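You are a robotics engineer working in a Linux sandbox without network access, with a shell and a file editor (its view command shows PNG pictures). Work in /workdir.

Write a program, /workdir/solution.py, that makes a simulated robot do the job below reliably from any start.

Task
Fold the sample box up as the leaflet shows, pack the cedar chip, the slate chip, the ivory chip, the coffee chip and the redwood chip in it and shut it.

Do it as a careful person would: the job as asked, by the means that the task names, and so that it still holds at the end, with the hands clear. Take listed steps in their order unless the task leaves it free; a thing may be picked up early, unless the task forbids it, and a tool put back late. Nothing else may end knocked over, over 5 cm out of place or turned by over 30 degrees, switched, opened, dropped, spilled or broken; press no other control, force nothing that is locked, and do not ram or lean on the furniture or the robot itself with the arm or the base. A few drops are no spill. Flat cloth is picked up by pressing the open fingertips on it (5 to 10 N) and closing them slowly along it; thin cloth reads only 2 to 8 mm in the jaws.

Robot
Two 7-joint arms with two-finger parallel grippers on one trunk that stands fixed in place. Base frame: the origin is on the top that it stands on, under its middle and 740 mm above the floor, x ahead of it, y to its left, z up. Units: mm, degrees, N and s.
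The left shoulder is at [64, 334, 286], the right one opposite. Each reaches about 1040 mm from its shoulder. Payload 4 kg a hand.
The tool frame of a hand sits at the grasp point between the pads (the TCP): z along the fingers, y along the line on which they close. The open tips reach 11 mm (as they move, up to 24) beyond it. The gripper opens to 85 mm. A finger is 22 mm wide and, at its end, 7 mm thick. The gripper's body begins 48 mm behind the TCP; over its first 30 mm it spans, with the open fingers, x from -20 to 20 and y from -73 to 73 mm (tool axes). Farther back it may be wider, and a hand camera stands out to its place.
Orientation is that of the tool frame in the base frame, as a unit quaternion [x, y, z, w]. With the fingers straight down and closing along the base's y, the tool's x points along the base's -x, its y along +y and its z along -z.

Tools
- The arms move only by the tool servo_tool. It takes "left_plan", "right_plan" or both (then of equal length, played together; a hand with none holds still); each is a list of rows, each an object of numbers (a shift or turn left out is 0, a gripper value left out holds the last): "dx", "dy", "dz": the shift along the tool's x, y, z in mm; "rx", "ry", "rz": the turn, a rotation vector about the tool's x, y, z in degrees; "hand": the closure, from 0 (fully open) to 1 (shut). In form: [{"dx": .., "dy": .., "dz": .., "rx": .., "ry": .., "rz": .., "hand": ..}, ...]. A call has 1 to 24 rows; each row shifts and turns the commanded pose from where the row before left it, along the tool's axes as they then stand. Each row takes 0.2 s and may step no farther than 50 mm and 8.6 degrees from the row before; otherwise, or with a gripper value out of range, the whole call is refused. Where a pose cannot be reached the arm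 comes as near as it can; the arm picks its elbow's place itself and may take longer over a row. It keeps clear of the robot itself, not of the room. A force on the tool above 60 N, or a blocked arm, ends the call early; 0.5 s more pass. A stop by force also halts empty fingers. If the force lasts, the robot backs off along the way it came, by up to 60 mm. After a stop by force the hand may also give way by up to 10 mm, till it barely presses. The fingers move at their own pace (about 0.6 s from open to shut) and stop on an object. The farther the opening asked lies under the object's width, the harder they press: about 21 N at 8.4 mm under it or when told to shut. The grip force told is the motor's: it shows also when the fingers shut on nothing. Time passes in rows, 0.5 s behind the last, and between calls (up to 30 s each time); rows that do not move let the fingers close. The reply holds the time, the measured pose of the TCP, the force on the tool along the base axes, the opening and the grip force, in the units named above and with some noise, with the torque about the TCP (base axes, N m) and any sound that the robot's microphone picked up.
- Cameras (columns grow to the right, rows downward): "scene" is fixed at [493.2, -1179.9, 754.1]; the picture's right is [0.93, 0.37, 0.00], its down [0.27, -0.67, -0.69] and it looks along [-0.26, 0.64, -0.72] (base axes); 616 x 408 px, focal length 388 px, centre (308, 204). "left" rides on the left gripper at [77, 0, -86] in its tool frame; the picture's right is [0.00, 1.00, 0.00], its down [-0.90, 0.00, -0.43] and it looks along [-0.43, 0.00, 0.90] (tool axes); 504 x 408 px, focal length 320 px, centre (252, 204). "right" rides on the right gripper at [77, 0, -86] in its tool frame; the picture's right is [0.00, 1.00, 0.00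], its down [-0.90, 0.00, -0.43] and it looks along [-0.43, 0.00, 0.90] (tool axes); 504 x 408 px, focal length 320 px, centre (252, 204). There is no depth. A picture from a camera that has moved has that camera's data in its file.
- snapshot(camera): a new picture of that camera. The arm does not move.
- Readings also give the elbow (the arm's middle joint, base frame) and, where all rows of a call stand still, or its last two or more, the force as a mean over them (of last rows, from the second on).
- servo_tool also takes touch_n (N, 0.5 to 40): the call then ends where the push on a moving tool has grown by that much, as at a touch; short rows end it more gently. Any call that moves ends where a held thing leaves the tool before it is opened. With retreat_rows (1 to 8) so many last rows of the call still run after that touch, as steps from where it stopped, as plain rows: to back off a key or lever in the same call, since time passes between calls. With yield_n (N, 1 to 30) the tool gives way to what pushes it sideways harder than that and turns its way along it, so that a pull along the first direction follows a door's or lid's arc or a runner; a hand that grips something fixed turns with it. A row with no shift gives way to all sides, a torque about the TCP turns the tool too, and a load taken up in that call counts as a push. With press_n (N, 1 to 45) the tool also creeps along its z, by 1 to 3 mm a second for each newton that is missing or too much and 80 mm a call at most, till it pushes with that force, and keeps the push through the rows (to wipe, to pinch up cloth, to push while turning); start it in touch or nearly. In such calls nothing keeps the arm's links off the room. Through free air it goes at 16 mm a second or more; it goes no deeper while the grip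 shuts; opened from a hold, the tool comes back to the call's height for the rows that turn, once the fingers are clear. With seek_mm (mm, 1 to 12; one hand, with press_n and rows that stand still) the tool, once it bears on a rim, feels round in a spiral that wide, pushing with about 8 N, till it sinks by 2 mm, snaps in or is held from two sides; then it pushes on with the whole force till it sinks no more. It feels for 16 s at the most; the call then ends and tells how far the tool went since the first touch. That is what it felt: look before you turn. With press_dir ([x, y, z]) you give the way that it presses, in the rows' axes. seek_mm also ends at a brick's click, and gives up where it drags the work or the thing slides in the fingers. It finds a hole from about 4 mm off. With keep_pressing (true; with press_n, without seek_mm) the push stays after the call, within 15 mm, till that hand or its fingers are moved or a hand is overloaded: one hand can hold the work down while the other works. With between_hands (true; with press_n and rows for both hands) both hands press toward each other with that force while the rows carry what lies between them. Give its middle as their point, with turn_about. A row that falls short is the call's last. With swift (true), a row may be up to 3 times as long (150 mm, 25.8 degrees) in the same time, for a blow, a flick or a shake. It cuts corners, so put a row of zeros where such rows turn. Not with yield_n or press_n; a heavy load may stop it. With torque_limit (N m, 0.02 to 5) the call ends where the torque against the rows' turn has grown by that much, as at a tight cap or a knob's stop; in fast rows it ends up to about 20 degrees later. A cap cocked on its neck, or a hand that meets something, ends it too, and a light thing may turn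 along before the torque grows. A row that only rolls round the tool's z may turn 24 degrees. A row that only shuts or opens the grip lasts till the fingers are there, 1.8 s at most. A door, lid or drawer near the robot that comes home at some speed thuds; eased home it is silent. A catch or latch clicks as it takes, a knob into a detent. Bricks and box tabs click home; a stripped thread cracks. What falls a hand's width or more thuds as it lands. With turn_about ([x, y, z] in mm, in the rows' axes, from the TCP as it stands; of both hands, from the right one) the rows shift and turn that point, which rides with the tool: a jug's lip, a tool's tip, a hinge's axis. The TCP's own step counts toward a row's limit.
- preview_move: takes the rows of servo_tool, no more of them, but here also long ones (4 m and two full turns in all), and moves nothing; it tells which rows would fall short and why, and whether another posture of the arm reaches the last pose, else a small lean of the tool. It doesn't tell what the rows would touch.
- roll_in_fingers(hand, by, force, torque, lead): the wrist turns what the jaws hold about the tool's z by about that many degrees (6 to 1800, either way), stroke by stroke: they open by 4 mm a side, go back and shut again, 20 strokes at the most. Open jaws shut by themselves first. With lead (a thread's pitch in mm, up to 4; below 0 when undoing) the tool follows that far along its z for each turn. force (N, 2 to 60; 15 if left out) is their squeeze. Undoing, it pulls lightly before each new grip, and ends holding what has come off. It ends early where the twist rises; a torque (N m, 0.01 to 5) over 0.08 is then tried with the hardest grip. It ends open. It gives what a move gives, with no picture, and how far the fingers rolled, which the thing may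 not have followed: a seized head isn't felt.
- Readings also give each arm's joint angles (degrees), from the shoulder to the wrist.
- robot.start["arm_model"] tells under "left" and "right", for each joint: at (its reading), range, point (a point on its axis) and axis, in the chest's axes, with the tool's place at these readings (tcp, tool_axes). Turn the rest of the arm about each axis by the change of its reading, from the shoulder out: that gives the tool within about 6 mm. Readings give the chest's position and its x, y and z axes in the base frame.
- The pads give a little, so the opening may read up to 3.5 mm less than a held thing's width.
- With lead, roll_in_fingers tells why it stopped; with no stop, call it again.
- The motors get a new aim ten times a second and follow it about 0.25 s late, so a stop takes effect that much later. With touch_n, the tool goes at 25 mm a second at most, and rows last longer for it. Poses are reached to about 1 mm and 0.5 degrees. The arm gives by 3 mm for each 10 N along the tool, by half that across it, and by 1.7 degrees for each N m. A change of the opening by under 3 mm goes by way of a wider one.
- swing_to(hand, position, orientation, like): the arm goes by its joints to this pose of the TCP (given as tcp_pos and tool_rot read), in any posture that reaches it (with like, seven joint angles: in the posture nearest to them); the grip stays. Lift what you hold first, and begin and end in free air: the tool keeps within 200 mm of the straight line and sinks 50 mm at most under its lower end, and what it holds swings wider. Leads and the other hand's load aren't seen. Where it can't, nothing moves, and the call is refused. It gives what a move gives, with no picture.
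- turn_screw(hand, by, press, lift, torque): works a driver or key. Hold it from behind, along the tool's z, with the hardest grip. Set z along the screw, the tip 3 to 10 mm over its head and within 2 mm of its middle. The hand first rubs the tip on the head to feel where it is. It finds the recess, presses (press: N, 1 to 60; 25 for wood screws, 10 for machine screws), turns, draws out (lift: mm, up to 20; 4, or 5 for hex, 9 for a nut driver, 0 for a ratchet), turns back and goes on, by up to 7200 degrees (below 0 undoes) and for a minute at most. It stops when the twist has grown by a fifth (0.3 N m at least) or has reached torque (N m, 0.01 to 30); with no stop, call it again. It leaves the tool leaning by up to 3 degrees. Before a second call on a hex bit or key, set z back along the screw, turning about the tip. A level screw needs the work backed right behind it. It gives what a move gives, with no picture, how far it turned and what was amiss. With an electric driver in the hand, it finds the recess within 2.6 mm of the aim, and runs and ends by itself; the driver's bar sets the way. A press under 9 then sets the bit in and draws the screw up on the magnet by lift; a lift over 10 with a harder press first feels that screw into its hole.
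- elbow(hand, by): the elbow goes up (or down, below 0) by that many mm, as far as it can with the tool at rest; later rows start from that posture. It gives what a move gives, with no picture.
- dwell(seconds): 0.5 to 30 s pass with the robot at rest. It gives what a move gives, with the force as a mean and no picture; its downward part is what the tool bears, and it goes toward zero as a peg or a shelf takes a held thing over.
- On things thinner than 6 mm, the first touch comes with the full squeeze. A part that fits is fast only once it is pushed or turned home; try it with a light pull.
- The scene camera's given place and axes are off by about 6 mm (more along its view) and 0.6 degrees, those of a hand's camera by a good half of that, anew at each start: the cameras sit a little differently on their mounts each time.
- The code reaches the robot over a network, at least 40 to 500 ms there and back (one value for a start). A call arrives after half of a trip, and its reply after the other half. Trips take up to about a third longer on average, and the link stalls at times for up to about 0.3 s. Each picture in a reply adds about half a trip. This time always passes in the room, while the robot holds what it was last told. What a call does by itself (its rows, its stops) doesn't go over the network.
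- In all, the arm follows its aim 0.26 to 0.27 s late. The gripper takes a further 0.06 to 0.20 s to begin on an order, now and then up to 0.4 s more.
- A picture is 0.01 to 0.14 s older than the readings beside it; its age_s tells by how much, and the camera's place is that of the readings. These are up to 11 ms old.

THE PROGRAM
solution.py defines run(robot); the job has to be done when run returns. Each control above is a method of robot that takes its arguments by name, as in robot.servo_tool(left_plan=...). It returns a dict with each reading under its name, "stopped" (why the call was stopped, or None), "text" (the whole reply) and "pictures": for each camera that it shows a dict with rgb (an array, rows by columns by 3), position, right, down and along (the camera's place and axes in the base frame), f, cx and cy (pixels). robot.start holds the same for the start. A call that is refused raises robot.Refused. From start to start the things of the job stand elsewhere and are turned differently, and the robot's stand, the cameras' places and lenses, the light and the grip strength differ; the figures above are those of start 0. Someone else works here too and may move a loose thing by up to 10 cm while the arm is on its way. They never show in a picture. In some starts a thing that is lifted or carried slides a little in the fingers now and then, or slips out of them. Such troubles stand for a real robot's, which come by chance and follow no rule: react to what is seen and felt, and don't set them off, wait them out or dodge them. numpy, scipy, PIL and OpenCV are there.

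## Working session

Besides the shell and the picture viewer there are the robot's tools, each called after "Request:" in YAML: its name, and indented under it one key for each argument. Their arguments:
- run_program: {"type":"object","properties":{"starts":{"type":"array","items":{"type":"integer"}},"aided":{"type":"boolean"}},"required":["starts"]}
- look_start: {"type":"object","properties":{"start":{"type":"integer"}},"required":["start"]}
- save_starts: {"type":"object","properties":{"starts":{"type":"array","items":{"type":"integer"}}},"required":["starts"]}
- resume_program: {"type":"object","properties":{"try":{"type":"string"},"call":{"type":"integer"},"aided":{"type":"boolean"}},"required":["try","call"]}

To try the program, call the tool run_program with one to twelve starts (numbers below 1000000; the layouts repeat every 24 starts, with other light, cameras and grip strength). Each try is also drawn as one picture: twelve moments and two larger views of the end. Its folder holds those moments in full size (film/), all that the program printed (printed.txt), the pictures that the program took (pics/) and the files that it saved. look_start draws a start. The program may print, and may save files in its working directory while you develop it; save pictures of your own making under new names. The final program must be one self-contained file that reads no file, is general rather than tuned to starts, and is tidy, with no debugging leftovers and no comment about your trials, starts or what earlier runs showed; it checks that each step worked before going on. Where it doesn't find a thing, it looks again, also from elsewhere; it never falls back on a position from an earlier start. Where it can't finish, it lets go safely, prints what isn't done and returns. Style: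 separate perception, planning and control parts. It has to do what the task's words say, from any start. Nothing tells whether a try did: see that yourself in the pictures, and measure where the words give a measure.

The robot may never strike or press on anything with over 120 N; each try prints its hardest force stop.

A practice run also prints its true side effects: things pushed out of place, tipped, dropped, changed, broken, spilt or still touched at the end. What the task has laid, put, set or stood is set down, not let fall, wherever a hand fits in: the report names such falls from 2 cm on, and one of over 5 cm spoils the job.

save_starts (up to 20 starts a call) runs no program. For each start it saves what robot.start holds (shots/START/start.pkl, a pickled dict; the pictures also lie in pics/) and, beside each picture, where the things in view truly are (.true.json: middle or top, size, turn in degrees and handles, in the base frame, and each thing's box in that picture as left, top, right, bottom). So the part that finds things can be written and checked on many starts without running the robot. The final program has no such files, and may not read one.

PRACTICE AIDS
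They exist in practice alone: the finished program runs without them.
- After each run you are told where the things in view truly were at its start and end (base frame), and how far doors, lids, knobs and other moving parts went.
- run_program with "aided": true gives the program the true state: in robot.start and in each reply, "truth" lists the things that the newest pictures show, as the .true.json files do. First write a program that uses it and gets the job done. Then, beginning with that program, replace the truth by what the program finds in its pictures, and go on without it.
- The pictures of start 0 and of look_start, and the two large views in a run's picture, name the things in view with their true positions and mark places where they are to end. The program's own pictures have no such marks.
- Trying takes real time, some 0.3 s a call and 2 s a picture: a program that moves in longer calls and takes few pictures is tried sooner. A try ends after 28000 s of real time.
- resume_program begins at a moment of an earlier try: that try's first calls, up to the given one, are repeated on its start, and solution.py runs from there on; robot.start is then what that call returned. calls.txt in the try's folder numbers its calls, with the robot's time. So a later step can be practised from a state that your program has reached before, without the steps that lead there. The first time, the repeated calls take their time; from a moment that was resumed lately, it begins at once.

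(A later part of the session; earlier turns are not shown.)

```bash
cd /workdir && cat src/b_see.py
```

```text
# ======================================================================================
# Perception
# ======================================================================================

BRIGHT, WARM, GREEN = range(3)
CARD_TINT = np.array([-0.25, 1.0, 0.0])
CHANNEL_GAIN = np.array([1.0, 1.6, 1.6])


def sampled(image, uv):
    """The image, interpolated at pixel positions of any shape."""
    flat = (uv.reshape(-1, 2) - 0.5).astype(np.float32)
    padded = np.resize(flat, (-(-max(len(flat), 1) // 256), 256, 2))
    values = cv2.remap(image, padded, None, cv2.INTER_LINEAR, borderMode=cv2.BORDER_REPLICATE)
    return values.reshape(padded.shape[0] * 256, -1)[:len(flat)].reshape(uv.shape[:-1] + image.shape[2:])


class View:
    """One picture as brightness, warmth and greenness, with its camera and the robot as it then stood."""

    def __init__(self, camera, picture, robot_body, mounts):
        red, green, blue = np.log(cv2.GaussianBlur(picture["rgb"].astype(np.float32), (0, 0), 0.7) + 6).transpose(2, 0, 1)
        self.colours = np.dstack([green, red - blue, 2 * green - red - blue])
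        self.camera, self.mounts, self.body = camera, mounts, robot_body
        self.focal, self.centre = picture["f"], np.array([picture["cx"], picture["cy"]])
        self.given = np.array(picture["position"]), unit([picture[k] for k in ("right", "down", "along")]).T
        self.free = self._free_of_robot()

    def place(self, mount=None):
        """Position and axes of the camera, corrected by how it sits on its mount."""
        mount = self.mounts[self.camera] if mount is None else mount
        position, axes = self.given
        return position + axes @ mount[:3], axes @ Rotation.from_rotvec(mount[3:], degrees=True).as_matrix()

    def project(self, points, mount=None):
        position, axes = self.place(mount)
        seen = (points - position) @ axes
        depth = np.maximum(seen[..., 2], 1.0)
        return self.centre + self.focal * seen[..., :2] / depth[..., None], depth

    def rays(self, uv):
        """Directions through the pixels, scaled to a depth of one."""
        return level((uv - self.centre) / self.focal, 1.0) @ self.place()[1].T

    def _free_of_robot(self):
        """For every fourth pixel, the depth up to which the robot hides nothing."""
        height, width = self.colours.shape[:2]
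        rays = self.rays(np.dstack(np.meshgrid(np.arange(2, width, 4.0), np.arange(2, height, 4.0))))
        centres, radii = self.body[0] - self.place()[0], self.body[1]
        apart = np.linalg.norm(centres, axis=1) > radii + 5
        along = unit(rays) @ centres[apart].T
        hit = (along > 0) & (dot(centres, centres)[apart] - along ** 2 < (radii[apart] + 3) ** 2)
        return np.where(hit, along, 1e4).min(-1) / np.linalg.norm(rays, axis=-1)

    def shows(self, points, border=4, robot=True):
        """Which points lie in the picture and are not behind the robot."""
        uv, depth = self.project(points)
        height, width = self.colours.shape[:2]
        inside = (depth > 30) & (uv > border).all(-1) & (uv < [width - border, height - border]).all(-1)
        cell = np.clip(uv // 4, 0, np.array(self.free.shape[::-1]) - 1).astype(int)
        return inside & (depth < self.free[cell[..., 1], cell[..., 0]] + 15) if robot else inside

    def colour(self, points):
        return sampled(self.colours, self.project(points)[0])


def search(views, fields, inner, outer, spots, clear, yaws=range(0, 360, 6), count=1):
    """The places and yaws at which a shape stands out best, with the share of its outline that shows.

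    `inner` and `outer` are pairs of points astride the outline; a view's field falls by `clear` across it.
    """
    def best_of(spots, yaw):
        placed = level(spots)[:, None, None] + np.array([inner, outer]) @ turn(UP, yaw).T
        steps, seen = 0.0, 0.0
        for view, field in zip(views, fields):
            values, both = sampled(field, view.project(placed)[0]), view.shows(placed).all(1)
            steps, seen = steps + np.clip((values[:, 0] - values[:, 1]) / clear, -1, 1) * both, seen + both
        scores = (steps / np.maximum(seen, 1)).mean(1)
        return scores.max(), *spots[scores.argmax()], yaw

    spots = spots[np.any([view.shows(level(spots), 0, robot=False) for view in views], 0)]
    rough, found = [best_of(spots, yaw) for yaw in yaws], []
    while rough and len(found) < count:
        _, x, y, yaw = max(rough)
        near = lattice((x - 28, y - 28), (x + 28, y + 28), 4).reshape(-1, 2)
        found.append(max(best_of(near, yaw + change) for change in range(-7, 8)))
        rough = [guess for guess in rough if abs(wrap(guess[3] - yaw)) > 20]
    return sorted(found, reverse=True)


# ---- the blank -----------------------------------------------------------------------

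RIMS = {panel: rim(NET[panel][3], 8.0) for panel in NET}


def cardness(view):
    return cv2.GaussianBlur(view.colours[..., WARM] - 1.2 * np.maximum(view.colours[..., GREEN] - 0.15, 0), (0, 0), 1.5)


def find_blank(views):
    """The flat blank, as the outline that is warmer inside than outside, and the share of it that shows."""
    points, normals = (np.concatenate(part) for part in zip(*(rim(NET[panel][3], 36.0) for panel in NET)))
    free = ~on_blank(points + normals * 14)
    inner, outer = (level(points[free] + normals[free] * reach, CARD) for reach in (-16, 16))
    spots = lattice((-700, -1100), (1000, 1100), 28).reshape(-1, 2)
    guesses = search(views, [cardness(view) for view in views], inner, outer, spots, 0.15, count=4)
    fits = [fit_box(Box((x, y), yaw), views) for _, x, y, yaw in guesses]
    shares = [agreement(box, views, 5.0)[0] * min(guess[0] / 0.6, 1) for box, guess in zip(fits, guesses)]
    return fits[np.argmax(shares)], max(shares)


def first_hits(box, position, rays):
    """Depth and panel number of the first panel that each ray meets; no panel gives -1."""
    depths = []
    for panel in NET:
        rot, shift = box.placement(panel)
        start, way = (position - shift) @ rot, rays @ rot
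        depth = (CARD / 2 - start[2]) / np.where(abs(way[:, 2]) < 1e-6, 1e-6, way[:, 2])
        depths.append(np.where((depth > 0) & covers(panel, start[:2] + depth[:, None] * way[:, :2], 0.5), depth, np.inf))
    depths = np.array(depths)
    return depths.min(0), np.where(np.isfinite(depths.min(0)), depths.argmin(0), -1)


class Edges:
    """The card's edges that a view should show, and the colour steps found across them."""

    def __init__(self, box, view):
        position = view.place()[0]
        flat, panels, normals, uvs, depths, faces = [], [], [], [], [], []
        for number, (panel, (points, outward)) in enumerate(RIMS.items()):
            (low, depth), (high, _) = (view.project(box.point(level(points, z), panel)) for z in (0, CARD))
            along = view.project(box.point(level(points + outward[:, ::-1] * [1, -1]), panel))[0] - low
            normal = unit(along[:, ::-1] * [1, -1])
            normal *= np.sign(dot(normal, view.project(box.point(level(points + outward), panel))[0] - low))[:, None]
            upper = dot(high - low, normal) > 0
            flat.append(level(points) + np.outer(upper, UP * CARD))
            uvs.append(np.where(upper[:, None], high, low))
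            panels.append(np.full(len(points), number)), normals.append(normal), depths.append(depth)
            faces.append(box.placement(panel)[0][:, 2])
        flat, panels, normals, uvs, depths = map(np.concatenate, (flat, panels, normals, uvs, depths))
        self.flat, self.panels, self.view = flat, panels, view
        keep, outer, faces = view.shows(self.points(box), 7), np.ones(len(flat), bool), np.array(faces)
        for pixels in (2.0, 4.5):
            depth, behind = first_hits(box, position, view.rays(uvs + normals * pixels))
            alike = abs(dot(faces[behind], faces[panels])) > 0.9
            keep &= (behind < 0) | ((depth > depths - 8) & ~(alike & (depth < depths + 20)))
            outer &= behind < 0
        self.flat, self.panels, self.outer = flat[keep], panels[keep], outer[keep]
        self.uv, self.normals, self.pixel = uvs[keep], normals[keep], depths[keep] / view.focal

    def points(self, box):
        rots, shifts = (np.array(part) for part in zip(*map(box.placement, NET)))
        return np.einsum("nij,nj->ni", rots[self.panels], self.flat) + shifts[self.panels]

    def steps(self, offsets):
        """How clearly (1 is a clear edge) the picture steps at these pixel offsets from each edge."""
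        at = self.uv[:, None] + offsets[..., None] * self.normals[:, None]
        step = sampled(self.view.colours, at - self.normals[:, None]) - sampled(self.view.colours, at + self.normals[:, None])
        return np.where(self.outer[:, None], step @ CARD_TINT / 0.16, np.linalg.norm(step, axis=-1) / 0.25)

    def evidence(self, slack=2.0):
        """For each edge point, from -0.5 where the picture shows no edge to 0.5 where it does."""
        offsets = np.outer(0.6 + slack / self.pixel, np.linspace(-1, 1, 5))
        return np.clip(self.steps(offsets).max(1, initial=0), 0, 1) - 0.5

    def matches(self, reach):
        """Pixel offset of the likeliest step within `reach` mm of each edge, and its weight."""
        span = 1.5 + reach / self.pixel
        grid = np.linspace(-1, 1, 21)
        steps = self.steps(np.outer(span, grid))
        peak = np.clip((np.tanh(steps / 1.5) * (1 - 0.35 * grid ** 2)).argmax(1), 1, 19)
        before, top, after = (steps[np.arange(len(peak)), peak + k] for k in (-1, 0, 1))
        fine = np.clip(0.5 * (after - before) / np.maximum(2 * top - before - after, 1e-3), -1, 1)
        weight = np.clip(top, 0, 1) ** 2 * (top > 0.3) * np.where(self.outer, 1.0, 0.15)
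        return span * (grid[peak] + 0.1 * fine), weight


def fit_box(box, views, creases=(), cameras=(), reaches=(12, 8, 5, 3, 2, 1.5)):
    """The box's place and the named creases' angles that fit the pictures best.

    The mounts of the named cameras are fitted along, in place.
    """
    mounts = views[0].mounts
    spread = np.r_[30, 30, 10, [25] * len(creases), [v for camera in cameras for v in MOUNT_PLAY[camera]]]
    prior = np.r_[box.origin[:2], box.yaw, [box.angles[name] for name in creases], np.zeros(6 * len(cameras))]
    state = np.concatenate([prior[:3 + len(creases)], *(mounts[camera] for camera in cameras)])

    def box_of(state):
        return Box(state[:2], state[2], box.angles | dict(zip(creases, state[3:])), box.rests_on)

    for reach in reaches:
        now = box_of(state)
        nudged = [box_of(state + 0.01 * row) for row in np.eye(len(state))[:3 + len(creases)]]
        normal, pull = np.diag(spread ** -2.0), (prior - state) / spread ** 2
        for view in views:
            edges = Edges(now, view)
            offset, weight = edges.matches(reach)
            slopes = np.zeros((len(offset), len(state)))
            for k, moved in enumerate(nudged):
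                slopes[:, k] = dot(view.project(edges.points(moved))[0] - edges.uv, edges.normals) / 0.01
            for k in range(6 * (view.camera in cameras)):
                uv = view.project(edges.points(now), mounts[view.camera] + 0.01 * np.eye(6)[k])[0]
                slopes[:, 3 + len(creases) + 6 * cameras.index(view.camera) + k] = dot(uv - edges.uv, edges.normals) / 0.01
            weight = weight / (1 + (offset / (0.7 + 0.5 * reach / edges.pixel)) ** 2) / (1 + edges.pixel ** -2)
            normal, pull = normal + slopes.T @ (slopes * weight[:, None]), pull + slopes.T @ (offset * weight)
        state = state + np.linalg.solve(normal, pull)
        for camera, mount in zip(cameras, state[3 + len(creases):].reshape(-1, 6)):
            mounts[camera] = mount
    return box_of(state)


MOUNT_PLAY = {"scene": [6, 6, 10, 0.6, 0.6, 0.6], "left": [3, 3, 5, 0.35, 0.35, 0.35], "right": [3, 3, 5, 0.35, 0.35, 0.35]}


def agreement(box, views, slack=2.0):
    """The share of the box's expected outline that the pictures show, and how many points that rests on."""
    found = np.concatenate([edges.evidence(slack)[edges.outer] for edges in (Edges(box, view) for view in views)])
    return (found.mean() + 0.5 if len(found) else 0.0), len(found)


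# ---- the room ------------------------------------------------------------------------

LEAFLET_SIZE, LEAFLET_LEAN, LEAFLET_DEPTH = (420.0, 305.0), 30.0, 193.0
CLUTTER_HEIGHT = 160.0


def table_colour(views, box):
    """The colour of the table next to the flat blank, in views of one camera."""
    flat = lattice((-220, -250), (220, 400), 10).reshape(-1, 2)
    ring = box.point(level(flat[on_blank(flat, 60) & ~on_blank(flat, 25)]))
    colours = np.concatenate([view.colour(ring)[view.shows(ring)] for view in views])
    if not len(colours):
        raise Trouble("the table round the blank does not show")
    colours = colours[::len(colours) // 400 + 1]
    alike = np.linalg.norm((colours[:, None] - colours) * [0.25, 1, 1], axis=-1) < 0.05
    return np.median(colours[alike[alike.sum(1).argmax()]], 0)


def like_table(colours, table):
    off = colours - table
    return (off[..., BRIGHT] > -0.7) & (abs(off[..., WARM] - 0.02) < 0.1) & (abs(off[..., GREEN]) < 0.08)


class Leaflet:
    """The leaning sheet; its frame has the origin amid its bottom edge and Y to its back."""

    def __init__(self, place, yaw):
        self.origin, self.axes = level(np.asarray(place, float)), turn(UP, yaw)

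    @staticmethod
    def sheet(flat):
        return flat[:, :1] * [1, 0, 0] + flat[:, 1:] * [0, sind(LEAFLET_LEAN), cosd(LEAFLET_LEAN)]

    def corners(self):
        width, height = LEAFLET_SIZE
        wedge = [(0, 0), (height * sind(LEAFLET_LEAN), height * cosd(LEAFLET_LEAN)), (LEAFLET_DEPTH, 0)]
        return np.array([(x, y, z) for x in (-width / 2, width / 2) for y, z in wedge]) @ self.axes.T + self.origin

    def hides(self, view, points):
        if view.project(self.corners())[1].min() < 30:
            return np.zeros(points.shape[:-1], bool)
        hull = ConvexHull(view.project(self.corners())[0]).equations
        return (view.project(points)[0] @ hull[:, :2].T + hull[:, 2] < 9).all(-1)


def find_leaflet(views, tables, near):
    """The leaflet, as the sheet that is whiter than the table, and how much of its outline shows."""
    width, height = LEAFLET_SIZE
    points, normals = rim([(-width / 2, 0), (width / 2, 0), (width / 2, height), (-width / 2, height)], 36.0)
    fields = []
    for view, table in zip(views, tables):
        off = cv2.GaussianBlur(view.colours, (0, 0), 1.0) - table
        pale = -(off[..., WARM] + off[..., GREEN])
        white = np.clip((pale - 0.03) / 0.06, 0, 1) * np.clip((0.34 - pale) / 0.08, 0, 1) * (off[..., BRIGHT] > -0.5)
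        fields.append(cv2.GaussianBlur(cv2.morphologyEx(white, cv2.MORPH_CLOSE, np.ones((7, 7))), (0, 0), 1.5))
    inner, outer = (Leaflet.sheet(points + normals * reach) for reach in (-18, 18))
    spots = lattice(near[:2] - 700, near[:2] + 700, 28).reshape(-1, 2)
    score, x, y, yaw = search(views, fields, inner, outer, spots, 0.7)[0]
    return Leaflet((x, y), yaw), score


class Table:
    """The table's top: for four directions at right angles, how far out it reaches."""

    def __init__(self, yaw, reaches):
        self.yaw, self.reaches = yaw, np.array(reaches, float)
        self.normals = np.array([heading(yaw + 90 * k)[:2] for k in range(4)])

    def depth(self, points):
        """How far inside the table's outline the points lie."""
        return (self.reaches - points[..., :2] @ self.normals.T).min(-1)


def find_table(views, tables, box, leaflet, feet):
    """The nearest straight lines at which the table's colour ends, round the things that stand on it."""
    cell, half = 6.0, 150
    standing = np.array([*feet, *box.point([[0, 0, 0], [0, 130, 0]])]) - box.origin
    ground = level(lattice(box.origin[:2] - half * cell, box.origin[:2] + half * cell, cell))
    hidden = on_blank(box.local(ground)[..., :2], 25)
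    plans = []
    for view, table in zip(views, tables):
        colours = cv2.GaussianBlur(view.colour(ground), (0, 0), 0.8)
        seen = view.shows(ground) & ~hidden & ~leaflet.hides(view, ground)
        plans.append(np.dstack([colours, np.where(seen, 1 + like_table(colours, table), 0)]).astype(np.float32))

    def lines(yaw):
        """For each distance from the blank in that direction, the length of edge less that of plain table."""
        steps, inside = 0.0, 0.0
        for plan in plans:
            turned = cv2.warpAffine(plan, cv2.getRotationMatrix2D((half, half), -yaw, 1), plan.shape[:2],
                                    flags=cv2.INTER_NEAREST)
            inner, outer = turned[half - 2:-4], turned[half + 2:]
            counts = (inner[..., 3] == 2) & (outer[..., 3] > 0)
            step = np.linalg.norm(inner[..., :3] - outer[..., :3], axis=-1)
            steps, inside = steps + np.clip(step / 0.12, 0, 1) * counts, inside + counts
        return cell * ((steps - 0.55 * inside) / np.maximum(inside, 1)).sum(1), (inside > 0).sum(1)

    def edge(yaw):
        score, plain = lines(yaw)
        least = max((standing @ heading(yaw)).max() + 45, ((leaflet.corners() - box.origin) @ heading(yaw)).max() - 20)
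        score[:int(least / cell)] = 0
        if score.max() < 45:
            return 0.0, max(cell * max(np.flatnonzero(plain > 10), default=0), least)
        first = np.flatnonzero(score >= max(0.4 * score.max(), 45))[0]
        band = np.maximum(score[first:first + 5] - 0.4 * score[first:first + 5].max(), 0)
        return score[first:first + 5].max(), cell * (first + band @ np.arange(len(band)) / band.sum())

    yaw = max(np.arange(0, 90, 1.0), key=lambda yaw: sum(edge(yaw + 90 * k)[0] for k in range(4)))
    return Table(yaw, [edge(yaw + 90 * k)[1] + box.origin @ heading(yaw + 90 * k) for k in range(4)])


def find_clutter(views, tables, table, known):
    """Points over the table that no view shows empty, other than those over the `known` blocks."""
    ground = level(lattice((-700, -1300), (1100, 1300), 10))
    bare = table.depth(ground) < 15
    for middle, axes, half in known:
        bare |= (abs((ground - middle) @ axes)[..., :2] < half[:2] + 15).all(-1)

    def seen_through(points):
        return np.any([view.shows(points) & like_table(view.colour(points), colour) for view, colour in zip(views, tables)], 0)

    layers = [ground[ndimage.binary_opening(~bare & ~seen_through(ground), np.ones((5, 5)))]]
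    for _ in range(int(CLUTTER_HEIGHT // 20)):
        above = layers[-1] + UP * 20
        layers.append(above[~seen_through(above)] if len(above) else above)
    return np.concatenate(layers)


# ---- the chips -----------------------------------------------------------------------

def chip_edges(view, centres, yaw, reach):
    """For chips at these centres, the colour step across each side's top and bottom edge (chip, side, top or bottom)."""
    axes = turn(UP, yaw)
    normals = np.array([axes[:, 0], axes[:, 1], -axes[:, 0], -axes[:, 1]])
    halves = np.tile(CHIP[:2], 2) / 2
    spread = np.linspace(-0.8, 0.8, 5)[:, None] * np.roll(halves[:, None] * normals, 1, 0)[:, None]
    edges = (halves[:, None] * normals)[:, None, None] + spread[:, None] + np.outer(FLIPS, UP * CHIP[2] / 2)[:, None]
    inner, outer = (view.colour(centres[:, None, None, None] + edges + sign * reach * normals[:, None, None]) for sign in (-1, 1))
    steps = np.linalg.norm(inner - outer, axis=-1)
    steps[:, :, 1] *= ((view.place()[0] - centres) @ normals.T > halves)[..., None]
    return steps


def chip_shown(view, centres):
    return view.shows(centres[:, None] + 45 * np.array([heading(azimuth) for azimuth in range(0, 360, 45)])).all(1)


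def fit_chip(views, chip, reach=12.0, twist=12.0):
    """The chip near this guess that fits the pictures best, and how clear its faintest side is (1 is clear)."""
    views = [view for view in views if chip_shown(view, chip.centre[None])[0]]
    if not views:
        return chip, 0.0
    for span, step, turns in ((reach, 3.0, np.arange(-twist, twist + 1, 6)), (3.0, 0.75, np.arange(-4.5, 5, 1.5))):
        centres = chip.centre + level(lattice((-span, -span), (span, span), step).reshape(-1, 2))
        scores = np.array([sum(np.tanh(chip_edges(view, centres, chip.yaw + change, step + 0.5) / 0.3).mean((1, 3)) @ [1, 0.7]
                               for view in views) for change in turns])
        change, centre = np.unravel_index(scores.argmax(), scores.shape)
        chip = Chip(centres[centre], chip.yaw + turns[change])
    sides = [np.clip(chip_edges(view, chip.centre[None], chip.yaw, 2.5)[0].max(1) / 0.16, 0, 1).mean(1) for view in views]
    return chip, np.mean(sides, 0).min()


def lies_free(views, backgrounds, chip):
    """The share of background beside the chip, on the side with least of it."""
    points, normals = rim(CHIP[:2] / 2 * [(-1, -1), (1, -1), (1, 1), (-1, 1)], 8.0)
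    beside = chip.centre + np.array([level(points + 11 * normals, z * CHIP[2] / 2) for z in FLIPS]) @ chip.axes.T
    free = [backgrounds[view](beside).any(0) for view in views if chip_shown(view, chip.centre[None])[0]]
    return min(np.mean(free, 0)[normals @ side > 0.5].mean() for side in ((1, 0), (0, 1), (-1, 0), (0, -1))) if free else 0.0


def find_chips(backgrounds, centres):
    """(Clearness, chip) for the chips near these centres, clearest first.

    For each view, `backgrounds` tells which of the points round a chip look as they should.
    """
    guesses = []
    for view, background in backgrounds.items():
        seen = centres[chip_shown(view, centres)]
        ring = seen[:, None] + 56 * np.array([heading(azimuth) for azimuth in range(0, 360, 20)]) - UP * CHIP[2] / 2
        disc = view.colour(seen[:, None] + level(lattice((-30, -30), (30, 30), 15).reshape(-1, 2), CHIP[2] / 2))
        seen = seen[(background(ring).mean(1) > 0.55) & (np.linalg.norm(disc.std(1), axis=-1) > 0.05)]
        for yaw in range(0, 180, 12) if len(seen) else ():
            sides = np.clip(chip_edges(view, seen, yaw, 5.0).max(2) / 0.2, 0, 1).mean(2)
            guesses += [(score, *centre, yaw) for score, centre in zip(sides.min(1) + sides.mean(1), seen) if score > 1.2]
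    guesses, found = np.array(sorted(guesses, reverse=True)).reshape(-1, 5), []
    while len(guesses) and len(found) < 12:
        near = [view for view in backgrounds if view.project(guesses[0, 1:4])[1] < 750]
        chip, clearness = fit_chip(near, Chip(guesses[0, 1:4], guesses[0, 4]), 18.0, 18.0)
        if all(np.linalg.norm(chip.centre - known.centre) > 40 for _, known in found):
            found.append((clearness * (0.6 + 0.4 * lies_free(near, backgrounds, chip)), chip))
        guesses = guesses[np.linalg.norm(guesses[:, 1:4] - guesses[0, 1:4], axis=1) > 42]
    return sorted(found, key=lambda entry: -entry[0])


def chips_on_table(views, tables, table, leaflet):
    centres = level(lattice((-700, -1300), (1100, 1300), 7).reshape(-1, 2), CHIP[2] / 2)
    backgrounds = {view: lambda points, view=view, colour=colour: like_table(view.colour(points), colour) & ~leaflet.hides(view, points)
                   for view, colour in zip(views, tables)}
    return find_chips(backgrounds, centres[table.depth(centres) > 0])
```

```bash
cd /workdir && sed -n 1,330p src/c_plan.py
```

```text
# ======================================================================================
# Planning
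# ======================================================================================
# A pose is (position of the TCP, orientation, opening); a body is (centres, radii) of spheres;
# a block is (middle, axes, half sizes).

HANDS = ("left", "right")
UPPER_ARM, FOREARM, WRIST = 420.8, 314.3, 309.5
OPEN = 85.3
HAND_RADII = np.r_[np.repeat([9, 11, 16, 16, 16, 21, 26], 2), 41, 41, 41, 41, 47, 50, 27, 26]
FINGERTIPS = 4


def other(hand):
    return HANDS[1 - HANDS.index(hand)]


def fingers(tip, rot, width=0.0):
    """The pose that puts the point between the fingertips at `tip`."""
    return tip - rot[:, 2] * tip_reach(width), rot, width


def shifted(pose, shift):
    return pose[0] + shift, *pose[1:]


def lifted(pose, height):
    return shifted(pose, UP * height)


def opened(pose, width):
    return pose[0], pose[1], width


def stack(poses):
    return tuple(np.array(part) for part in zip(*poses))


def hand_spheres(p, rot, width):
    """Centres of the spheres that cover a hand, beginning with the fingertips."""
    width = np.asarray(width, float)
    y, tip, k = width / 2, tip_reach(width), width / OPEN
    finger = [(0, y + 4, tip - 9), (0, y + 6, tip - 26), (0, y + 18, tip - 49), (0, 36 + 26 * k, -42 - 13 * k),
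              (0, 47 + 10 * k, -60 - 20 * k), (0, 18, -68), (58, 18, -152)]
    own = [(x, sign * y, z) for x, y, z in finger for sign in (1, -1)]
    own += [(0, 0, z) for z in (-120, -155, -190, -225, -265, -WRIST)] + [(-43, 0, -103), (80, 0, -100)]
    own = np.stack([value + 0 * width for centre in own for value in centre], -1).reshape(*width.shape, -1, 3)
    return p[..., None, :] + own @ np.swapaxes(rot, -1, -2)


def block_gap(centres, radii, blocks, reach=30.0):
    """Least gap between spheres (..., sphere, xyz) and blocks; gaps beyond `reach` are not told apart."""
    radii = np.broadcast_to(radii, centres.shape[:-1])
    gaps = np.full(radii.shape, reach)
    low = centres[..., 2] - radii < reach + max((middle[2] + abs(axes[2]) @ half for middle, axes, half in blocks), default=0)
    near, least = centres[low], np.inf
    for middle, axes, half in blocks:
        outside = np.maximum(abs((near - middle) @ axes) - half, 0)
        least = np.minimum(least, np.einsum("ij,ij->i", outside, outside))
    gaps[low] = np.minimum(np.sqrt(least) - radii[low], reach)
    return gaps.min(-1)


def body_gap(centres, radii, body):
    """Least gap between spheres (..., sphere, xyz) and a body."""
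    flat = centres.reshape(-1, 3)
    squared = dot(flat, flat)[:, None] + dot(body[0], body[0]) - 2 * flat @ body[0].T
    gaps = (np.sqrt(np.maximum(squared, 0)) - body[1]).min(1)
    return (gaps.reshape(centres.shape[:-1]) - radii).min(-1)


def hand_margin(centres, plates, touching):
    """Clearance of a hand from the table and the card; with `touching` the fingertips are left out."""
    part = slice(FINGERTIPS * touching, len(HAND_RADII))
    centres, radii = centres[..., part, :], HAND_RADII[part]
    return 3 * np.minimum((centres[..., 2] - radii).min(-1) - 5, block_gap(centres, radii, plates) - 10 * (not touching))


class Arm:
    """Reach and shape of one arm with its elbow up, for many tool poses at once."""

    def __init__(self, start, hand):
        model, chest = start["arm_model"][hand], np.array(start["chest position"])
        self.points, self.axes, self.zero = chest + model["point"], unit(model["axis"]), np.array(model["at"])
        self.tcp, self.tool = chest + model["tcp"], np.array(model["tool_axes"]).T
        self.shoulder = np.array([*self.points[0, :2], self.points[1, 2]])
        self.foot = self.shoulder * [1, 1, 0]
        rot, picture = Rotation.from_quat(start[hand + "_tool_rot"]).as_matrix(), start["pictures"][hand]
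        self.lens, self.gaze = (np.array(picture["position"]) - start[hand + "_tcp_pos"]) @ rot, picture["along"] @ rot

    def forward(self, joints):
        """Tool pose, Jacobian (m, rad) and elbow at these joint angles."""
        turns = Rotation.from_rotvec(self.axes * (joints - self.zero)[:, None], degrees=True).as_matrix()
        rot, shift, axes, points = np.eye(3), np.zeros(3), [], []
        for own, axis, point in zip(turns, self.axes, self.points):
            axes.append(rot @ axis)
            points.append(rot @ point + shift)
            rot, shift = rot @ own, shift + rot @ (point - own @ point)
        p = rot @ self.tcp + shift
        return p, rot @ self.tool, np.hstack([np.cross(axes, p - points) / 1000, axes]).T, points[3]

    def follow(self, joints, pose):
        """The joint angles and elbow with which the servo, moving the joints least, gets to a near pose."""
        for share in (0.5, 1.0, 1.0):
            p, rot, jacobian, _ = self.forward(joints)
            error = np.r_[(pose[0] - p) / 1000, Rotation.from_matrix(pose[1] @ rot.T).as_rotvec()] * share
            joints = joints + np.degrees(jacobian.T @ np.linalg.solve(jacobian @ jacobian.T + 1e-4 * np.eye(6), error))
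        return joints, self.forward(joints)[3]

    def joints(self, pose):
        """The joint angles of the elbow-up posture."""
        elbow, wrist, (twist, bend, roll) = self.posture(*pose[:2])
        upper, fore, sign = unit(elbow - self.shoulder), unit(wrist - elbow), self.axes[0, 2]
        return np.array([sign * bearing(wrist - self.shoulder), np.degrees(np.arccos(upper[2])), 0,
                         np.degrees(np.arccos(upper @ fore)), -sign * twist, bend, -sign * roll])

    def posture(self, p, rot):
        """Elbow, wrist and the wrist's three joint angles."""
        z = rot[..., 2]
        wrist = p - WRIST * z
        span = np.linalg.norm(wrist - self.shoulder, axis=-1, keepdims=True)
        u = (wrist - self.shoulder) / span
        across = unit(np.cross(UP, u))
        along = np.minimum((UPPER_ARM ** 2 - FOREARM ** 2 + span ** 2) / (2 * span), UPPER_ARM)
        elbow = self.shoulder + along * u + np.sqrt(UPPER_ARM ** 2 - along ** 2) * np.cross(u, across)
        fore = unit(wrist - elbow)
        bend_axis = unit(np.cross(fore, z))
        zero = np.cross(z, bend_axis)
        twist = np.arctan2(dot(np.cross(across, bend_axis), fore), dot(across, bend_axis))
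        bend = np.arccos(np.clip(dot(fore, z), -1, 1))
        roll = np.arctan2(dot(np.cross(zero, rot[..., 0]), z), dot(zero, rot[..., 0]))
        return elbow, wrist, np.degrees([twist, bend, roll])

    def slack(self, p, rot):
        """How far each pose is from the arm's limits, in mm or half degrees; below 0 it is out of reach."""
        _, wrist, (twist, bend, roll) = self.posture(p, rot)
        arm = wrist - self.shoulder
        span = np.linalg.norm(arm, axis=-1)
        return np.min([span - 262, 718 - span, np.hypot(arm[..., 0], arm[..., 1]) - 150,
                       2 * (140 - abs(twist)), bend - 18, 2 * (113 - bend), 2 * (168 - abs(roll)),
                       2 * (165 - abs(bearing(arm)))], axis=0)

    def spheres(self, p, rot, width):
        """Centres (..., sphere, xyz) and radii of the spheres that cover the hand and the arm."""
        elbow, wrist, _ = self.posture(p, rot)
        links = [wrist + (elbow - wrist) * t for t in (0.2, 0.4, 0.6, 0.8, 1.0)]
        links += [elbow + (self.shoulder - elbow) * t for t in (0.2, 0.4, 0.6)]
        return (np.concatenate([hand_spheres(p, rot, width), np.stack(links, -2)], -2),
                np.r_[HAND_RADII, 52, 55, 58, 62, 68, 66, 62, 58])

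    def column(self):
        return np.array([self.foot + UP * z for z in np.arange(20, 341, 40)]), np.full(9, 55.0)

    def encode(self, pose):
        """Coordinates in which a straight line between two reachable poses stays reachable."""
        p, rot = pose[:2]
        _, wrist, (_, _, roll) = self.posture(p, rot)
        arm = wrist - self.shoulder
        z = turn(UP, -bearing(arm)) @ rot[:, 2]
        lean = unit(z[:2]) * np.degrees(np.arccos(np.clip(-z[2], -1, 1)))
        return np.array([bearing(arm), np.hypot(*arm[:2]), p[2], *lean, roll])

    def decode(self, q):
        azimuth, radius, height, lean, roll = q[:, 0], q[:, 1], q[:, 2], q[:, 3:5], q[:, 5]
        tilt = np.linalg.norm(lean, axis=1)
        swing = Rotation.from_rotvec(np.outer(azimuth, UP), degrees=True)
        z = swing.apply(np.column_stack([unit(lean) * sind(tilt)[:, None], -cosd(tilt)]))
        p = self.foot + swing.apply(np.outer(radius, [1, 0, 0])) + WRIST * z
        p[:, 2] = height
        x = unit(np.cross(swing.apply([0, 1, 0]), z))
        rot = np.stack([x, np.cross(z, x), z], -1)
        extra = roll - self.posture(p, rot)[2][2]
        return p, rot @ Rotation.from_rotvec(np.outer(extra, UP), degrees=True).as_matrix()


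class Room:
    """The distance to the things that stand round the work, on a grid.

    Without a leaflet nothing is known, and the arms are kept high; without `clutter` all the table may be taken.
    """

    LOW, HIGH, CELL = np.array([-700, -1300, -20]), np.array([1100, 1300, 900]), 20.0
    UNKNOWN_HEIGHT = 300.0

    def __init__(self, feet, leaflet=None, table=None, clutter=None):
        grid = lattice(self.LOW, self.HIGH, self.CELL)
        ground, z = grid[:, :, :1, :2], grid[..., 2]

        def upright(apart, height):
            return np.where(apart > 0, np.hypot(apart, np.maximum(z - height, 0)), np.maximum(apart, z - height))

        bases = [upright(np.linalg.norm(ground - foot[:2], axis=-1) - np.interp(z, [200, 250], [47, 62]), 335) for foot in feet]
        pole = np.hypot(grid[..., 0] + 0.29 * np.maximum(z - 110, 0), grid[..., 1]) - np.interp(z, [110, 900], [18, 60])
        bracket = np.linalg.norm(np.maximum(abs(grid - [-22, 0, 98]) - [92, 26, 12], 0), axis=-1)
        gaps = [upright(np.linalg.norm(ground, axis=-1) - 48, 88), pole, bracket]
        if leaflet is None:
            gaps.append(z - self.UNKNOWN_HEIGHT)
        else:
            faces = ConvexHull(leaflet.corners()).equations
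            gaps.append((grid @ faces[:, :3].T + faces[:, 3]).max(-1) - 12)
            back = np.argmax(table.normals @ leaflet.axes[:2, 1])
            wall = min(table.reaches[back], (leaflet.corners()[:, :2] @ table.normals[back]).max() + 30)
            gaps.append(wall - grid[..., :2] @ table.normals[back])
            if clutter is None:
                gaps.append(z - CLUTTER_HEIGHT)
            elif len(clutter):
                gaps.append(np.minimum(KDTree(clutter).query(grid, distance_upper_bound=150)[0], 150) - 10)
        self.table, self.field = table, np.min(gaps + bases, axis=0).astype(np.float32)
        self.flat_field = np.min(gaps + [np.maximum(base, 8) for base in bases], axis=0).astype(np.float32)

    def gap(self, points, card=False):
        """The distance to the nearest thing; `card` that lies flat just passes under the arms' bases."""
        cells = np.moveaxis((points - self.LOW) / self.CELL, -1, 0)
        gaps = ndimage.map_coordinates(self.field, cells, order=1, mode="nearest")
        if card:
            flat = (points[..., 2] < CARD + 1) & (gaps < 8)
            gaps[flat] = ndimage.map_coordinates(self.flat_field, cells[:, flat], order=1, mode="nearest")
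        return gaps


class Part:
    """The variants in which one hand can do its part of a step, as key poses in the box's frame.

    `path(box, *variant)` gives the stretches of poses, `cost` rates a variant, `footing` names a point that must
    be over the table, and `avoid` lists (state of the box, panels) that the hand has to keep off.
    `errand` holds, for each variant, spheres in the room that the hand fills on its way, and that the box must leave free.
    """

    errand = None

    def __init__(self, shape, path, variants, cost, avoid=(), footing=None, keys=9, panel=None, strict=False):
        variants, self.panel = list(variants), panel
        paths = [[pose for stretch in path(shape, *variant) for pose in stretch] for variant in variants]
        picks = np.unique(np.linspace(0, len(paths[0]) - 1, keys).round().astype(int))
        p, rot, width = stack([stack([poses[k] for k in picks]) for poses in paths])
        self.path, self.plates = path, [plate for state, panels in avoid for plate in state.plates(panels)]
        margin = hand_margin(hand_spheres(p, rot, width), self.plates, True).min(1)
        keep = np.flatnonzero(margin >= (-3 if strict else min(margin.max(), 0)))
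        self.variants, self.poses = np.array(variants, float)[keep], (p[keep], rot[keep], width[keep])
        self.costs = np.array([cost(*variant) for variant in self.variants]) + 0.5 * np.maximum(12 - margin[keep], 0)
        self.footing = level(np.reshape([footing(*variant) if footing else (0, 0) for variant in self.variants], (-1, 2)))


class Step:
    """What one or two hands do to the box, the states it goes through, and where it needs the table."""

    def __init__(self, parts, states=(), footing=((0, 0),), together=None, hands=HANDS):
        self.parts, self.footing, self.together, self.hands = parts, level(np.array(footing, float)), together, hands
        self.swept = np.concatenate([state.edge_points() for state in states]) if states else None
        self.plates = [plate for state in states for plate in state.plates()]


class Share:
    """One hand's chosen variant of a part."""

    def __init__(self, hand, part, index):
        self.hand, self.part, self.index, self.variant = hand, part, index, part.variants[index]

    def path(self, box):
        return self.part.path(box, *self.variant)

    def poses(self, box):
        return [pose for stretch in self.path(box) for pose in stretch]


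def placed_blocks(box, blocks):
    return [(box.origin + box.axes @ middle, box.axes @ axes, half) for middle, axes, half in blocks]


class Planner:
    """Picks poses, paths and places for the box that the arms reach without touching anything unasked."""

    def __init__(self, start):
        self.arms = {hand: Arm(start, hand) for hand in HANDS}
        self.feet = [arm.foot for arm in self.arms.values()]
        self.room, self.chips = Room(self.feet), []
        self.rng = np.random.default_rng(0)

    @contextlib.contextmanager
    def only(self, chips):
        """Plans for a while as if there were no other chips."""
        everything, self.chips = self.chips, list(chips)
        try:
            yield
        finally:
            self.chips = everything

    def body(self, hand, poses):
        centres, radii = self.arms[hand].spheres(*stack(poses))
        return centres.reshape(-1, 3), np.tile(radii, len(poses))

    def arm_margin(self, hand, poses, blocks, body=None):
        """The least of reach and clearances from the room, blocks and a body; below 0 a pose is not usable."""
        arm = self.arms[hand]
        centres, radii = arm.spheres(*poses)
        margins = [arm.slack(*poses[:2]), (self.room.gap(centres) - radii).min(-1) - 10, 2 * block_gap(centres, radii, blocks)]
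        return np.min(margins + ([body_gap(centres, radii, body) - 15] if body else []), axis=0)

    def margin(self, hand, poses, plates, body=None, touching=False):
        """As arm_margin, with the chips as blocks and the table and the card's plates besides."""
        centres, radii = self.arms[hand].spheres(*poses)
        links = slice(len(HAND_RADII), None)
        return np.min([self.arm_margin(hand, poses, [chip.block for chip in self.chips], body),
                       hand_margin(centres, plates, touching), block_gap(centres[..., links, :], radii[links], plates) - 10], axis=0)

    # ---- free moves ------------------------------------------------------------------

    def route(self, hand, start, goal, plates, body, load=0.0):
        """Poses along a free path between two poses in free air, for a hand with a load of some radius."""
        arm, width, scale = self.arms[hand], max(start[2], goal[2]), np.array([7, 1, 1, 5, 5, 4])
        ends = np.array([arm.encode(start), arm.encode(goal)])

        def margin(q):
            p, rot = arm.decode(q)
            loaded = np.minimum(self.room.gap(p) - load, block_gap(p[:, None], load, plates))
            return np.minimum(self.margin(hand, (p, rot, width), plates, body), loaded)

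        def line(u, v):
            return np.linspace(u, v, int(np.linalg.norm((v - u) * scale) / 25) + 2)[1:]

        def along(stops):
            return np.concatenate([line(u, v) for u, v in itertools.pairwise(stops)])

        def detours():
            yield ends
            for height in (150, 220, 300, 380):
                yield [ends[0], *np.where(np.arange(6) == 2, np.maximum(ends, height), ends), ends[1]]
            share, spread = np.clip(self.rng.uniform(-0.5, 1.5, (3000, 1)), 0, 1), self.rng.uniform(0.1, 1, (3000, 1))
```

```bash
cd /workdir && sed -n 331,600p src/c_plan.py
```

```text
            nodes = ends[0] + share * (ends[1] - ends[0]) + self.rng.normal(size=(3000, 6)) * spread * [30, 130, 130, 20, 20, 40]
            nodes[:, 2] = ends[:, 2].min() + abs(nodes[:, 2] - ends[:, 2].min())
            nodes = np.concatenate([ends, nodes[margin(nodes) >= need + 4]])
            lengths, neighbours = KDTree(nodes * scale).query(nodes * scale, min(25, len(nodes)))
            graph = np.zeros((len(nodes), len(nodes)), np.float32)
            np.put_along_axis(graph, neighbours, lengths + 60, 1)
            graph = sparse.csr_matrix(np.maximum(graph, graph.T))
            for _ in range(150):
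                previous, chain = dijkstra(graph, indices=1, return_predecessors=True)[1], [0]
                while previous[chain[-1]] >= 0:
                    chain.append(previous[chain[-1]])
                if chain[-1] != 1:
                    return
                yield nodes[chain]
                for u, v in itertools.pairwise(chain):
                    if margin(line(nodes[u], nodes[v])).min() < need:
                        graph[u, v] = graph[v, u] = np.inf

        need = min(0.0, margin(ends).min() - 3)
        for q in map(along, detours()):
            if margin(q).min() >= need:
                return [(*pose, goal[2]) for pose in zip(*arm.decode(q))][:-1] + [goal]
        raise Trouble(f"no free path for the {hand} hand")

    def waiting_poses(self, hand, now, plates, body):
        """Poses on its own side in which an idle hand is well out of the way, nearest first."""
        arm = self.arms[hand]
        q = np.array([(azimuth * np.sign(arm.foot[1]), radius, height, 0, 0, 0) for azimuth in range(-30, 121, 15)
                      for radius in (320, 420, 520) for height in (240, 340, 440)], float)
        p, rot = arm.decode(q)
        margin = np.minimum(self.margin(hand, (p, rot, now[2]), plates), body_gap(*arm.spheres(p, rot, now[2]), body) - 50)
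        costs = np.linalg.norm(p - now[0], axis=1) + 15 * np.maximum(25 - margin, 0)
        return [(p[k], rot[k], now[2]) for k in np.argsort(costs) if margin[k] > -25]

    def lookouts(self, hand, target, way, distance, width, plates):
        """(Cost, pose) from which the hand's camera sees the target about along `way`, best first."""
        arm = self.arms[hand]
        rot = np.array([turn(heading(azimuth), lean) @ tool_frame(-UP, heading(roll)) for roll in range(0, 360, 20)
                        for lean, azimuth in [(0, 0), *itertools.product((15, 30, 45), range(0, 360, 30))]] * 3)
        distances = np.repeat([distance, distance + 70, distance + 150], len(rot) // 3)
        gaze = rot @ unit(arm.gaze + [0.08, 0, 0])
        p = target - gaze * distances[:, None] - rot @ arm.lens
        margin = self.margin(hand, (p, rot, width), plates)
        costs = (np.degrees(np.arccos(np.clip(gaze @ unit(way), -1, 1))) + 40 * (1 + rot[:, 2, 2])
                 + 0.12 * (distances - distance) + np.maximum(20 - margin, 0))
        return [(costs[k], (p[k], rot[k], width)) for k in np.argsort(costs) if margin[k] >= 5]

    def survey_spots(self, box):
        """Points spread over the table round the blank, in the order of a short tour."""
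        table = self.room.table
        spots = lattice((-960, -960), (960, 960), 40).reshape(-1, 2) @ turn(UP, table.yaw)[:2, :2].T + box.origin[:2]
        spots = level(spots[(table.depth(spots) > 110) & (np.linalg.norm(spots - box.origin[:2], axis=1) < 700)])
        spots, tour = spots[self.room.gap(spots + UP * 200) > 35], [box.point([0, 200, 0]), box.origin]
        while len(spots := spots[np.linalg.norm(spots[:, None] - np.array(tour), axis=-1).min(1) > 235]):
            tour.append(spots[np.argmin(np.linalg.norm(spots - tour[-1], axis=1))])
        return tour[2:]

    def picks(self, hand, chip, plates):
        """For each grip with which the hand can take the chip or set it down, the least cost and the turn for it."""
        variants, ways = list(itertools.product(CHIP_GRIPS, (0, 180))), {}
        with self.only(neighbour for neighbour in self.chips if neighbour is not chip):
            margins = np.min([self.margin(hand, stack([chip_pose(chip, *variant, height) for variant in variants]),
                                          plates, touching=True) for height in (5, 45, HOVER)], axis=0)
        for (grip, turned), margin in zip(variants, margins):
            if margin >= 0:
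                ways[grip] = min(ways.get(grip, (np.inf, 0)), (abs(np.array(grip)) @ [0.3, 0.4, 8] + max(12 - margin, 0), turned))
        return ways

    def store(self, chip, plates, busy):
        """The hand, grip, new place and turn with which to set a chip aside, away from the `busy` points."""
        spots = level(lattice(chip.centre[:2] - 640, chip.centre[:2] + 640, 40).reshape(-1, 2), CHIP[2] / 2)
        taken = np.array([known.centre for known in self.chips])
        apart = KDTree(busy).query(spots)[0]
        free = ((self.room.table.depth(spots) > 70) & (self.room.gap(spots) > 75) & (apart > 75)
                & (KDTree(taken).query(spots)[0] > 105) & (block_gap(spots[:, None], 50.0, plates) > 25))
        costs = 0.03 * np.linalg.norm(spots - chip.centre, axis=1) - 0.1 * np.minimum(apart, 220)
        picks, choices = {hand: self.picks(hand, chip, plates) for hand in HANDS}, []
        for cost, spot in sorted(zip(costs[free], spots[free]), key=lambda entry: entry[0])[:30]:
            for there in (Chip(spot, yaw) for yaw in (0, 60, 120)):
                sets = {hand: self.picks(hand, there, plates) for hand in HANDS}
                later = sum(min([way[0] for way in ways.values()] + [25]) for ways in sets.values()) / 2
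                choices += [(cost + later + picks[hand][grip][0] + sets[hand][grip][0], hand, grip, there, sets[hand][grip][1])
                            for hand in HANDS for grip in picks[hand].keys() & sets[hand].keys()]
        if not choices:
            raise Trouble("there is no place to set a chip aside")
        return min(choices, key=lambda choice: choice[0])[1:]

    # ---- steps on the box ------------------------------------------------------------

    def usable(self, hand, part, box, most):
        """Indices, costs and spheres of the variants of a part that the hand can do where the box lies."""
        arm = self.arms[hand]
        index = np.flatnonzero(self.room.table.depth(box.origin + part.footing @ box.axes.T) >= 25)
        for keys in (-1, slice(None)):
            p, rot = box.origin + part.poses[0][index, keys] @ box.axes.T, box.axes @ part.poses[1][index, keys]
            reached = (arm.slack(p, rot) >= 0).reshape(len(index), -1 if len(index) else 1).all(1)
            index, p, rot = index[reached], p[reached], rot[reached]
        some = np.unique(np.linspace(0, len(index) - 1, min(len(index), most)).astype(int))
        index, poses = index[some], (p[some], rot[some], part.poses[2][index[some]])
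        if not len(index):
            return index, index, None
        centres, radii = arm.spheres(*poses)
        links = slice(len(HAND_RADII), None)
        margin = np.minimum(self.arm_margin(hand, poses, [chip.block for chip in self.chips]),
                            block_gap(centres[..., links, :], radii[links], placed_blocks(box, part.plates)) - 8).min(1)
        if part.errand is not None:
            margin = np.minimum(margin, hand_margin(part.errand[index], placed_blocks(box, part.plates), False).min(1))
        costs = part.costs[index] + 1.5 * np.maximum(16 - margin, 0)
        order = [k for k in np.argsort(costs) if margin[k] >= 0]
        return index[order], costs[order], (centres[order], radii)

    def box_gap(self, points):
        """Least gap between points of the card (..., point, xyz) and the room or a chip."""
        return np.minimum(self.room.gap(points, True).min(-1), block_gap(points, 0.0, [chip.block for chip in self.chips]))

    def assign(self, step, box, bound=np.inf):
        """The cost and the hands' shares of the best way to do a step where the box lies, if under `bound`."""
        room = self.room.table.depth(box.origin + step.footing @ box.axes.T).min()
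        if room >= 0 and step.swept is not None:
            room = min(room, self.box_gap(box.origin + step.swept @ box.axes.T) - 4)
        best, extra = (bound, None), 1.5 * max(12 - room, 0)
        for hand in step.hands if room >= 0 else ():
            index, costs, spheres = self.usable(hand, step.parts[0], box, 150)
            if not len(index) or costs[0] + extra >= best[0]:
                continue
            if len(step.parts) == 1:
                best = costs[0] + extra, [Share(hand, step.parts[0], index[0])]
                continue
            helps, help_costs, help_spheres = self.usable(other(hand), step.parts[1], box, 400)
            for k in range(min(len(index), 14) if len(helps) else 0):
                first = Share(hand, step.parts[0], index[k])
                totals = extra + costs[k] + help_costs
                if step.together:
                    totals = totals + step.together(first.variant, step.parts[1].variants[helps].T)
                tried = [j for j in np.argsort(totals) if totals[j] < best[0]]
                tried = tried[::len(tried) // 40 + 1]
                if tried:
                    body = spheres[0][k].reshape(-1, 3), np.tile(spheres[1], len(spheres[0][k]))
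                    gaps = body_gap(help_spheres[0][tried], help_spheres[1], body).min(1)
                    totals = np.where(gaps >= 16, totals[tried] + np.maximum(26 - gaps, 0), np.inf)
                    if totals.min() < best[0]:
                        best = totals.min(), [first, Share(other(hand), step.parts[1], helps[tried[totals.argmin()]])]
        return best


class Moves:
    """The places to which the box can be slid, holding it in the ways that some parts offer."""

    TWIST, REGRIP = 10.0, 200.0

    def __init__(self, planner, box, parts, turning):
        self.planner, self.box, self.stride = planner, box, 40.0 if turning else 20.0
        shape = box.moved(0, 0, 0)
        self.points, self.balance = shape.edge_points(), np.array([shape.balance_point(), (0, 0, 0)])
        offsets = self.stride * np.arange(-14, 15)
        twists = self.TWIST * np.arange(360 // self.TWIST if turning else 1)
        grid = np.stack(np.meshgrid(offsets, offsets, twists, indexing="ij"), -1) + [*box.origin[:2], box.yaw]
        start = (14, 14, 0)
        gone = np.linalg.norm(wrap(grid - grid[start], np.array([1e6, 1e6, 360])) * [1, 1, 3], axis=-1)
        floor = np.minimum(4.0, self.room(grid[start][None])[0] - 3 + 0.2 * np.maximum(gone - self.stride, 0))
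        fits = self.support(grid) >= floor
        fits[fits] = self.room(grid[fits]) >= floor[fits]
        number = np.where(fits, np.cumsum(fits).reshape(fits.shape) - 1, -1)
        self.places, self.start = grid[fits], number[start]
        self.grips = [Share(hand, part, index) for hand in HANDS for part in parts for index in range(len(part.costs))]

        links = [(number[:-1], number[1:], self.stride), (number[:, :-1], number[:, 1:], self.stride),
                 (number, np.roll(number, 1, 2), 2.5 * self.TWIST)]
        a, b, length = np.concatenate([np.stack([u, v, 0 * u + cost], -1)[(u >= 0) & (v >= 0)] for u, v, cost in links]).T
        a, b, count, edges = a.astype(int), b.astype(int), len(self.places), []
        cramped = np.maximum(14 - self.room(self.places), 0)
        for layer, grip in enumerate(self.grips, 1):
            margin = self.reach(grip, self.places)
            held, both = np.flatnonzero(margin >= 0), (margin[a] >= 0) & (margin[b] >= 0)
            strain = 0.5 * cramped + 0.15 * np.maximum(12 - margin, 0)
            edges.append((a[both] + layer * count, b[both] + layer * count, (length * (1 + strain[a] + strain[b]))[both]))
            edges.append((held, held + layer * count, (self.REGRIP / 2 + 4 * grip.part.costs[grip.index] + 30 * strain)[held]))
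        tails, heads, weights = map(np.concatenate, zip(*edges))
        graph = sparse.csr_matrix((weights, (tails, heads)), shape=[(len(self.grips) + 1) * count] * 2)
        costs, self.previous = dijkstra(graph, directed=False, indices=self.start, return_predecessors=True)
        self.costs = costs[:count] / 50

    @staticmethod
    def frames(places):
        cos, sin, zero = cosd(places[..., 2]), sind(places[..., 2]), 0 * places[..., 2]
        axes = np.stack([cos, -sin, zero, sin, cos, zero, zero, zero, zero + 1], -1).reshape(*zero.shape, 3, 3)
        return level(places[..., :2])[..., None, :], axes

    def support(self, places):
        """How much farther the box could go towards the table's edge without tipping."""
        origin, axes = self.frames(places)
        return self.planner.room.table.depth(origin + self.balance @ np.swapaxes(axes, -1, -2)).min(-1) - 28

    def room(self, places):
        origin, axes = self.frames(places)
        return np.minimum(self.support(places), self.planner.box_gap(origin + self.points @ np.swapaxes(axes, -1, -2)))

    def reach(self, grip, places):
        origin, axes = self.frames(places)
        p, rot, width = (part[grip.index] for part in grip.part.poses)
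        p, rot = origin + p @ np.swapaxes(axes, -1, -2), axes[:, None] @ rot
        margin = self.planner.arms[grip.hand].slack(p, rot).min(1)
        ok = margin >= 0
        chips = [chip.block for chip in self.planner.chips]
        margin[ok] = self.planner.arm_margin(grip.hand, (p[ok], rot[ok], width), chips).min(1)
        return margin

    def best_place(self, steps, bound, patience=200):
        """The least cost under `bound` of one of the steps and the way there, and the place for it or None."""
        found, since = None, 0
        strides = np.round((self.places - self.places[self.start]) / [self.stride, self.stride, self.TWIST]).astype(int)
        coarse = (strides.sum(1) % 2 == 0) & (strides[:, 2] % 2 == 0)
        for group in (coarse, ~coarse):
            for place in sorted(np.flatnonzero(group & np.isfinite(self.costs)), key=self.costs.__getitem__):
                if self.costs[place] >= bound or since > patience:
                    break
                for step in steps:
                    cost, shares = self.planner.assign(step, self.box.moved(*self.places[place]), bound - self.costs[place])
                    if shares:
                        bound, found = cost + self.costs[place], place
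                since += found is not None
            if np.isfinite(bound):
                break
        return bound, found

    def legs(self, place):
        """The grips and, for each, the places (x, y, yaw) through which it takes the box to a place."""
        nodes = [place]
        while nodes[-1] != self.start:
            nodes.append(self.previous[nodes[-1]])
        legs = []
        for layer, run in itertools.groupby(nodes[::-1], lambda node: node // len(self.places)):
            if layer:
                places = self.places[np.array(list(run)) % len(self.places)]
                places[:, 2] = np.unwrap(places[:, 2], period=360)
                legs.append((self.grips[layer - 1], self.straightened(self.grips[layer - 1], places)))
        return legs

    def straightened(self, grip, places):
        """Closely spaced places along a path with its corners cut where that costs no clearance."""
        def line(u, v):
            return np.linspace(u, v, int(np.linalg.norm((v - u) * [1, 1, 3]) / 20) + 2)

        path, at = [places[:1]], 0
        while at < len(places) - 1:
            for to in range(len(places) - 1, at, -1):
                cut, around = line(places[at], places[to]), places[at:to + 1]
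                if to == at + 1 or (self.room(cut).min() >= min(self.room(around).min(), 14) - 2
                                    and self.reach(grip, cut).min() >= min(self.reach(grip, around).min(), 12) - 2):
                    break
            path.append(cut[1:])
            at = to
        return np.concatenate(path)
```

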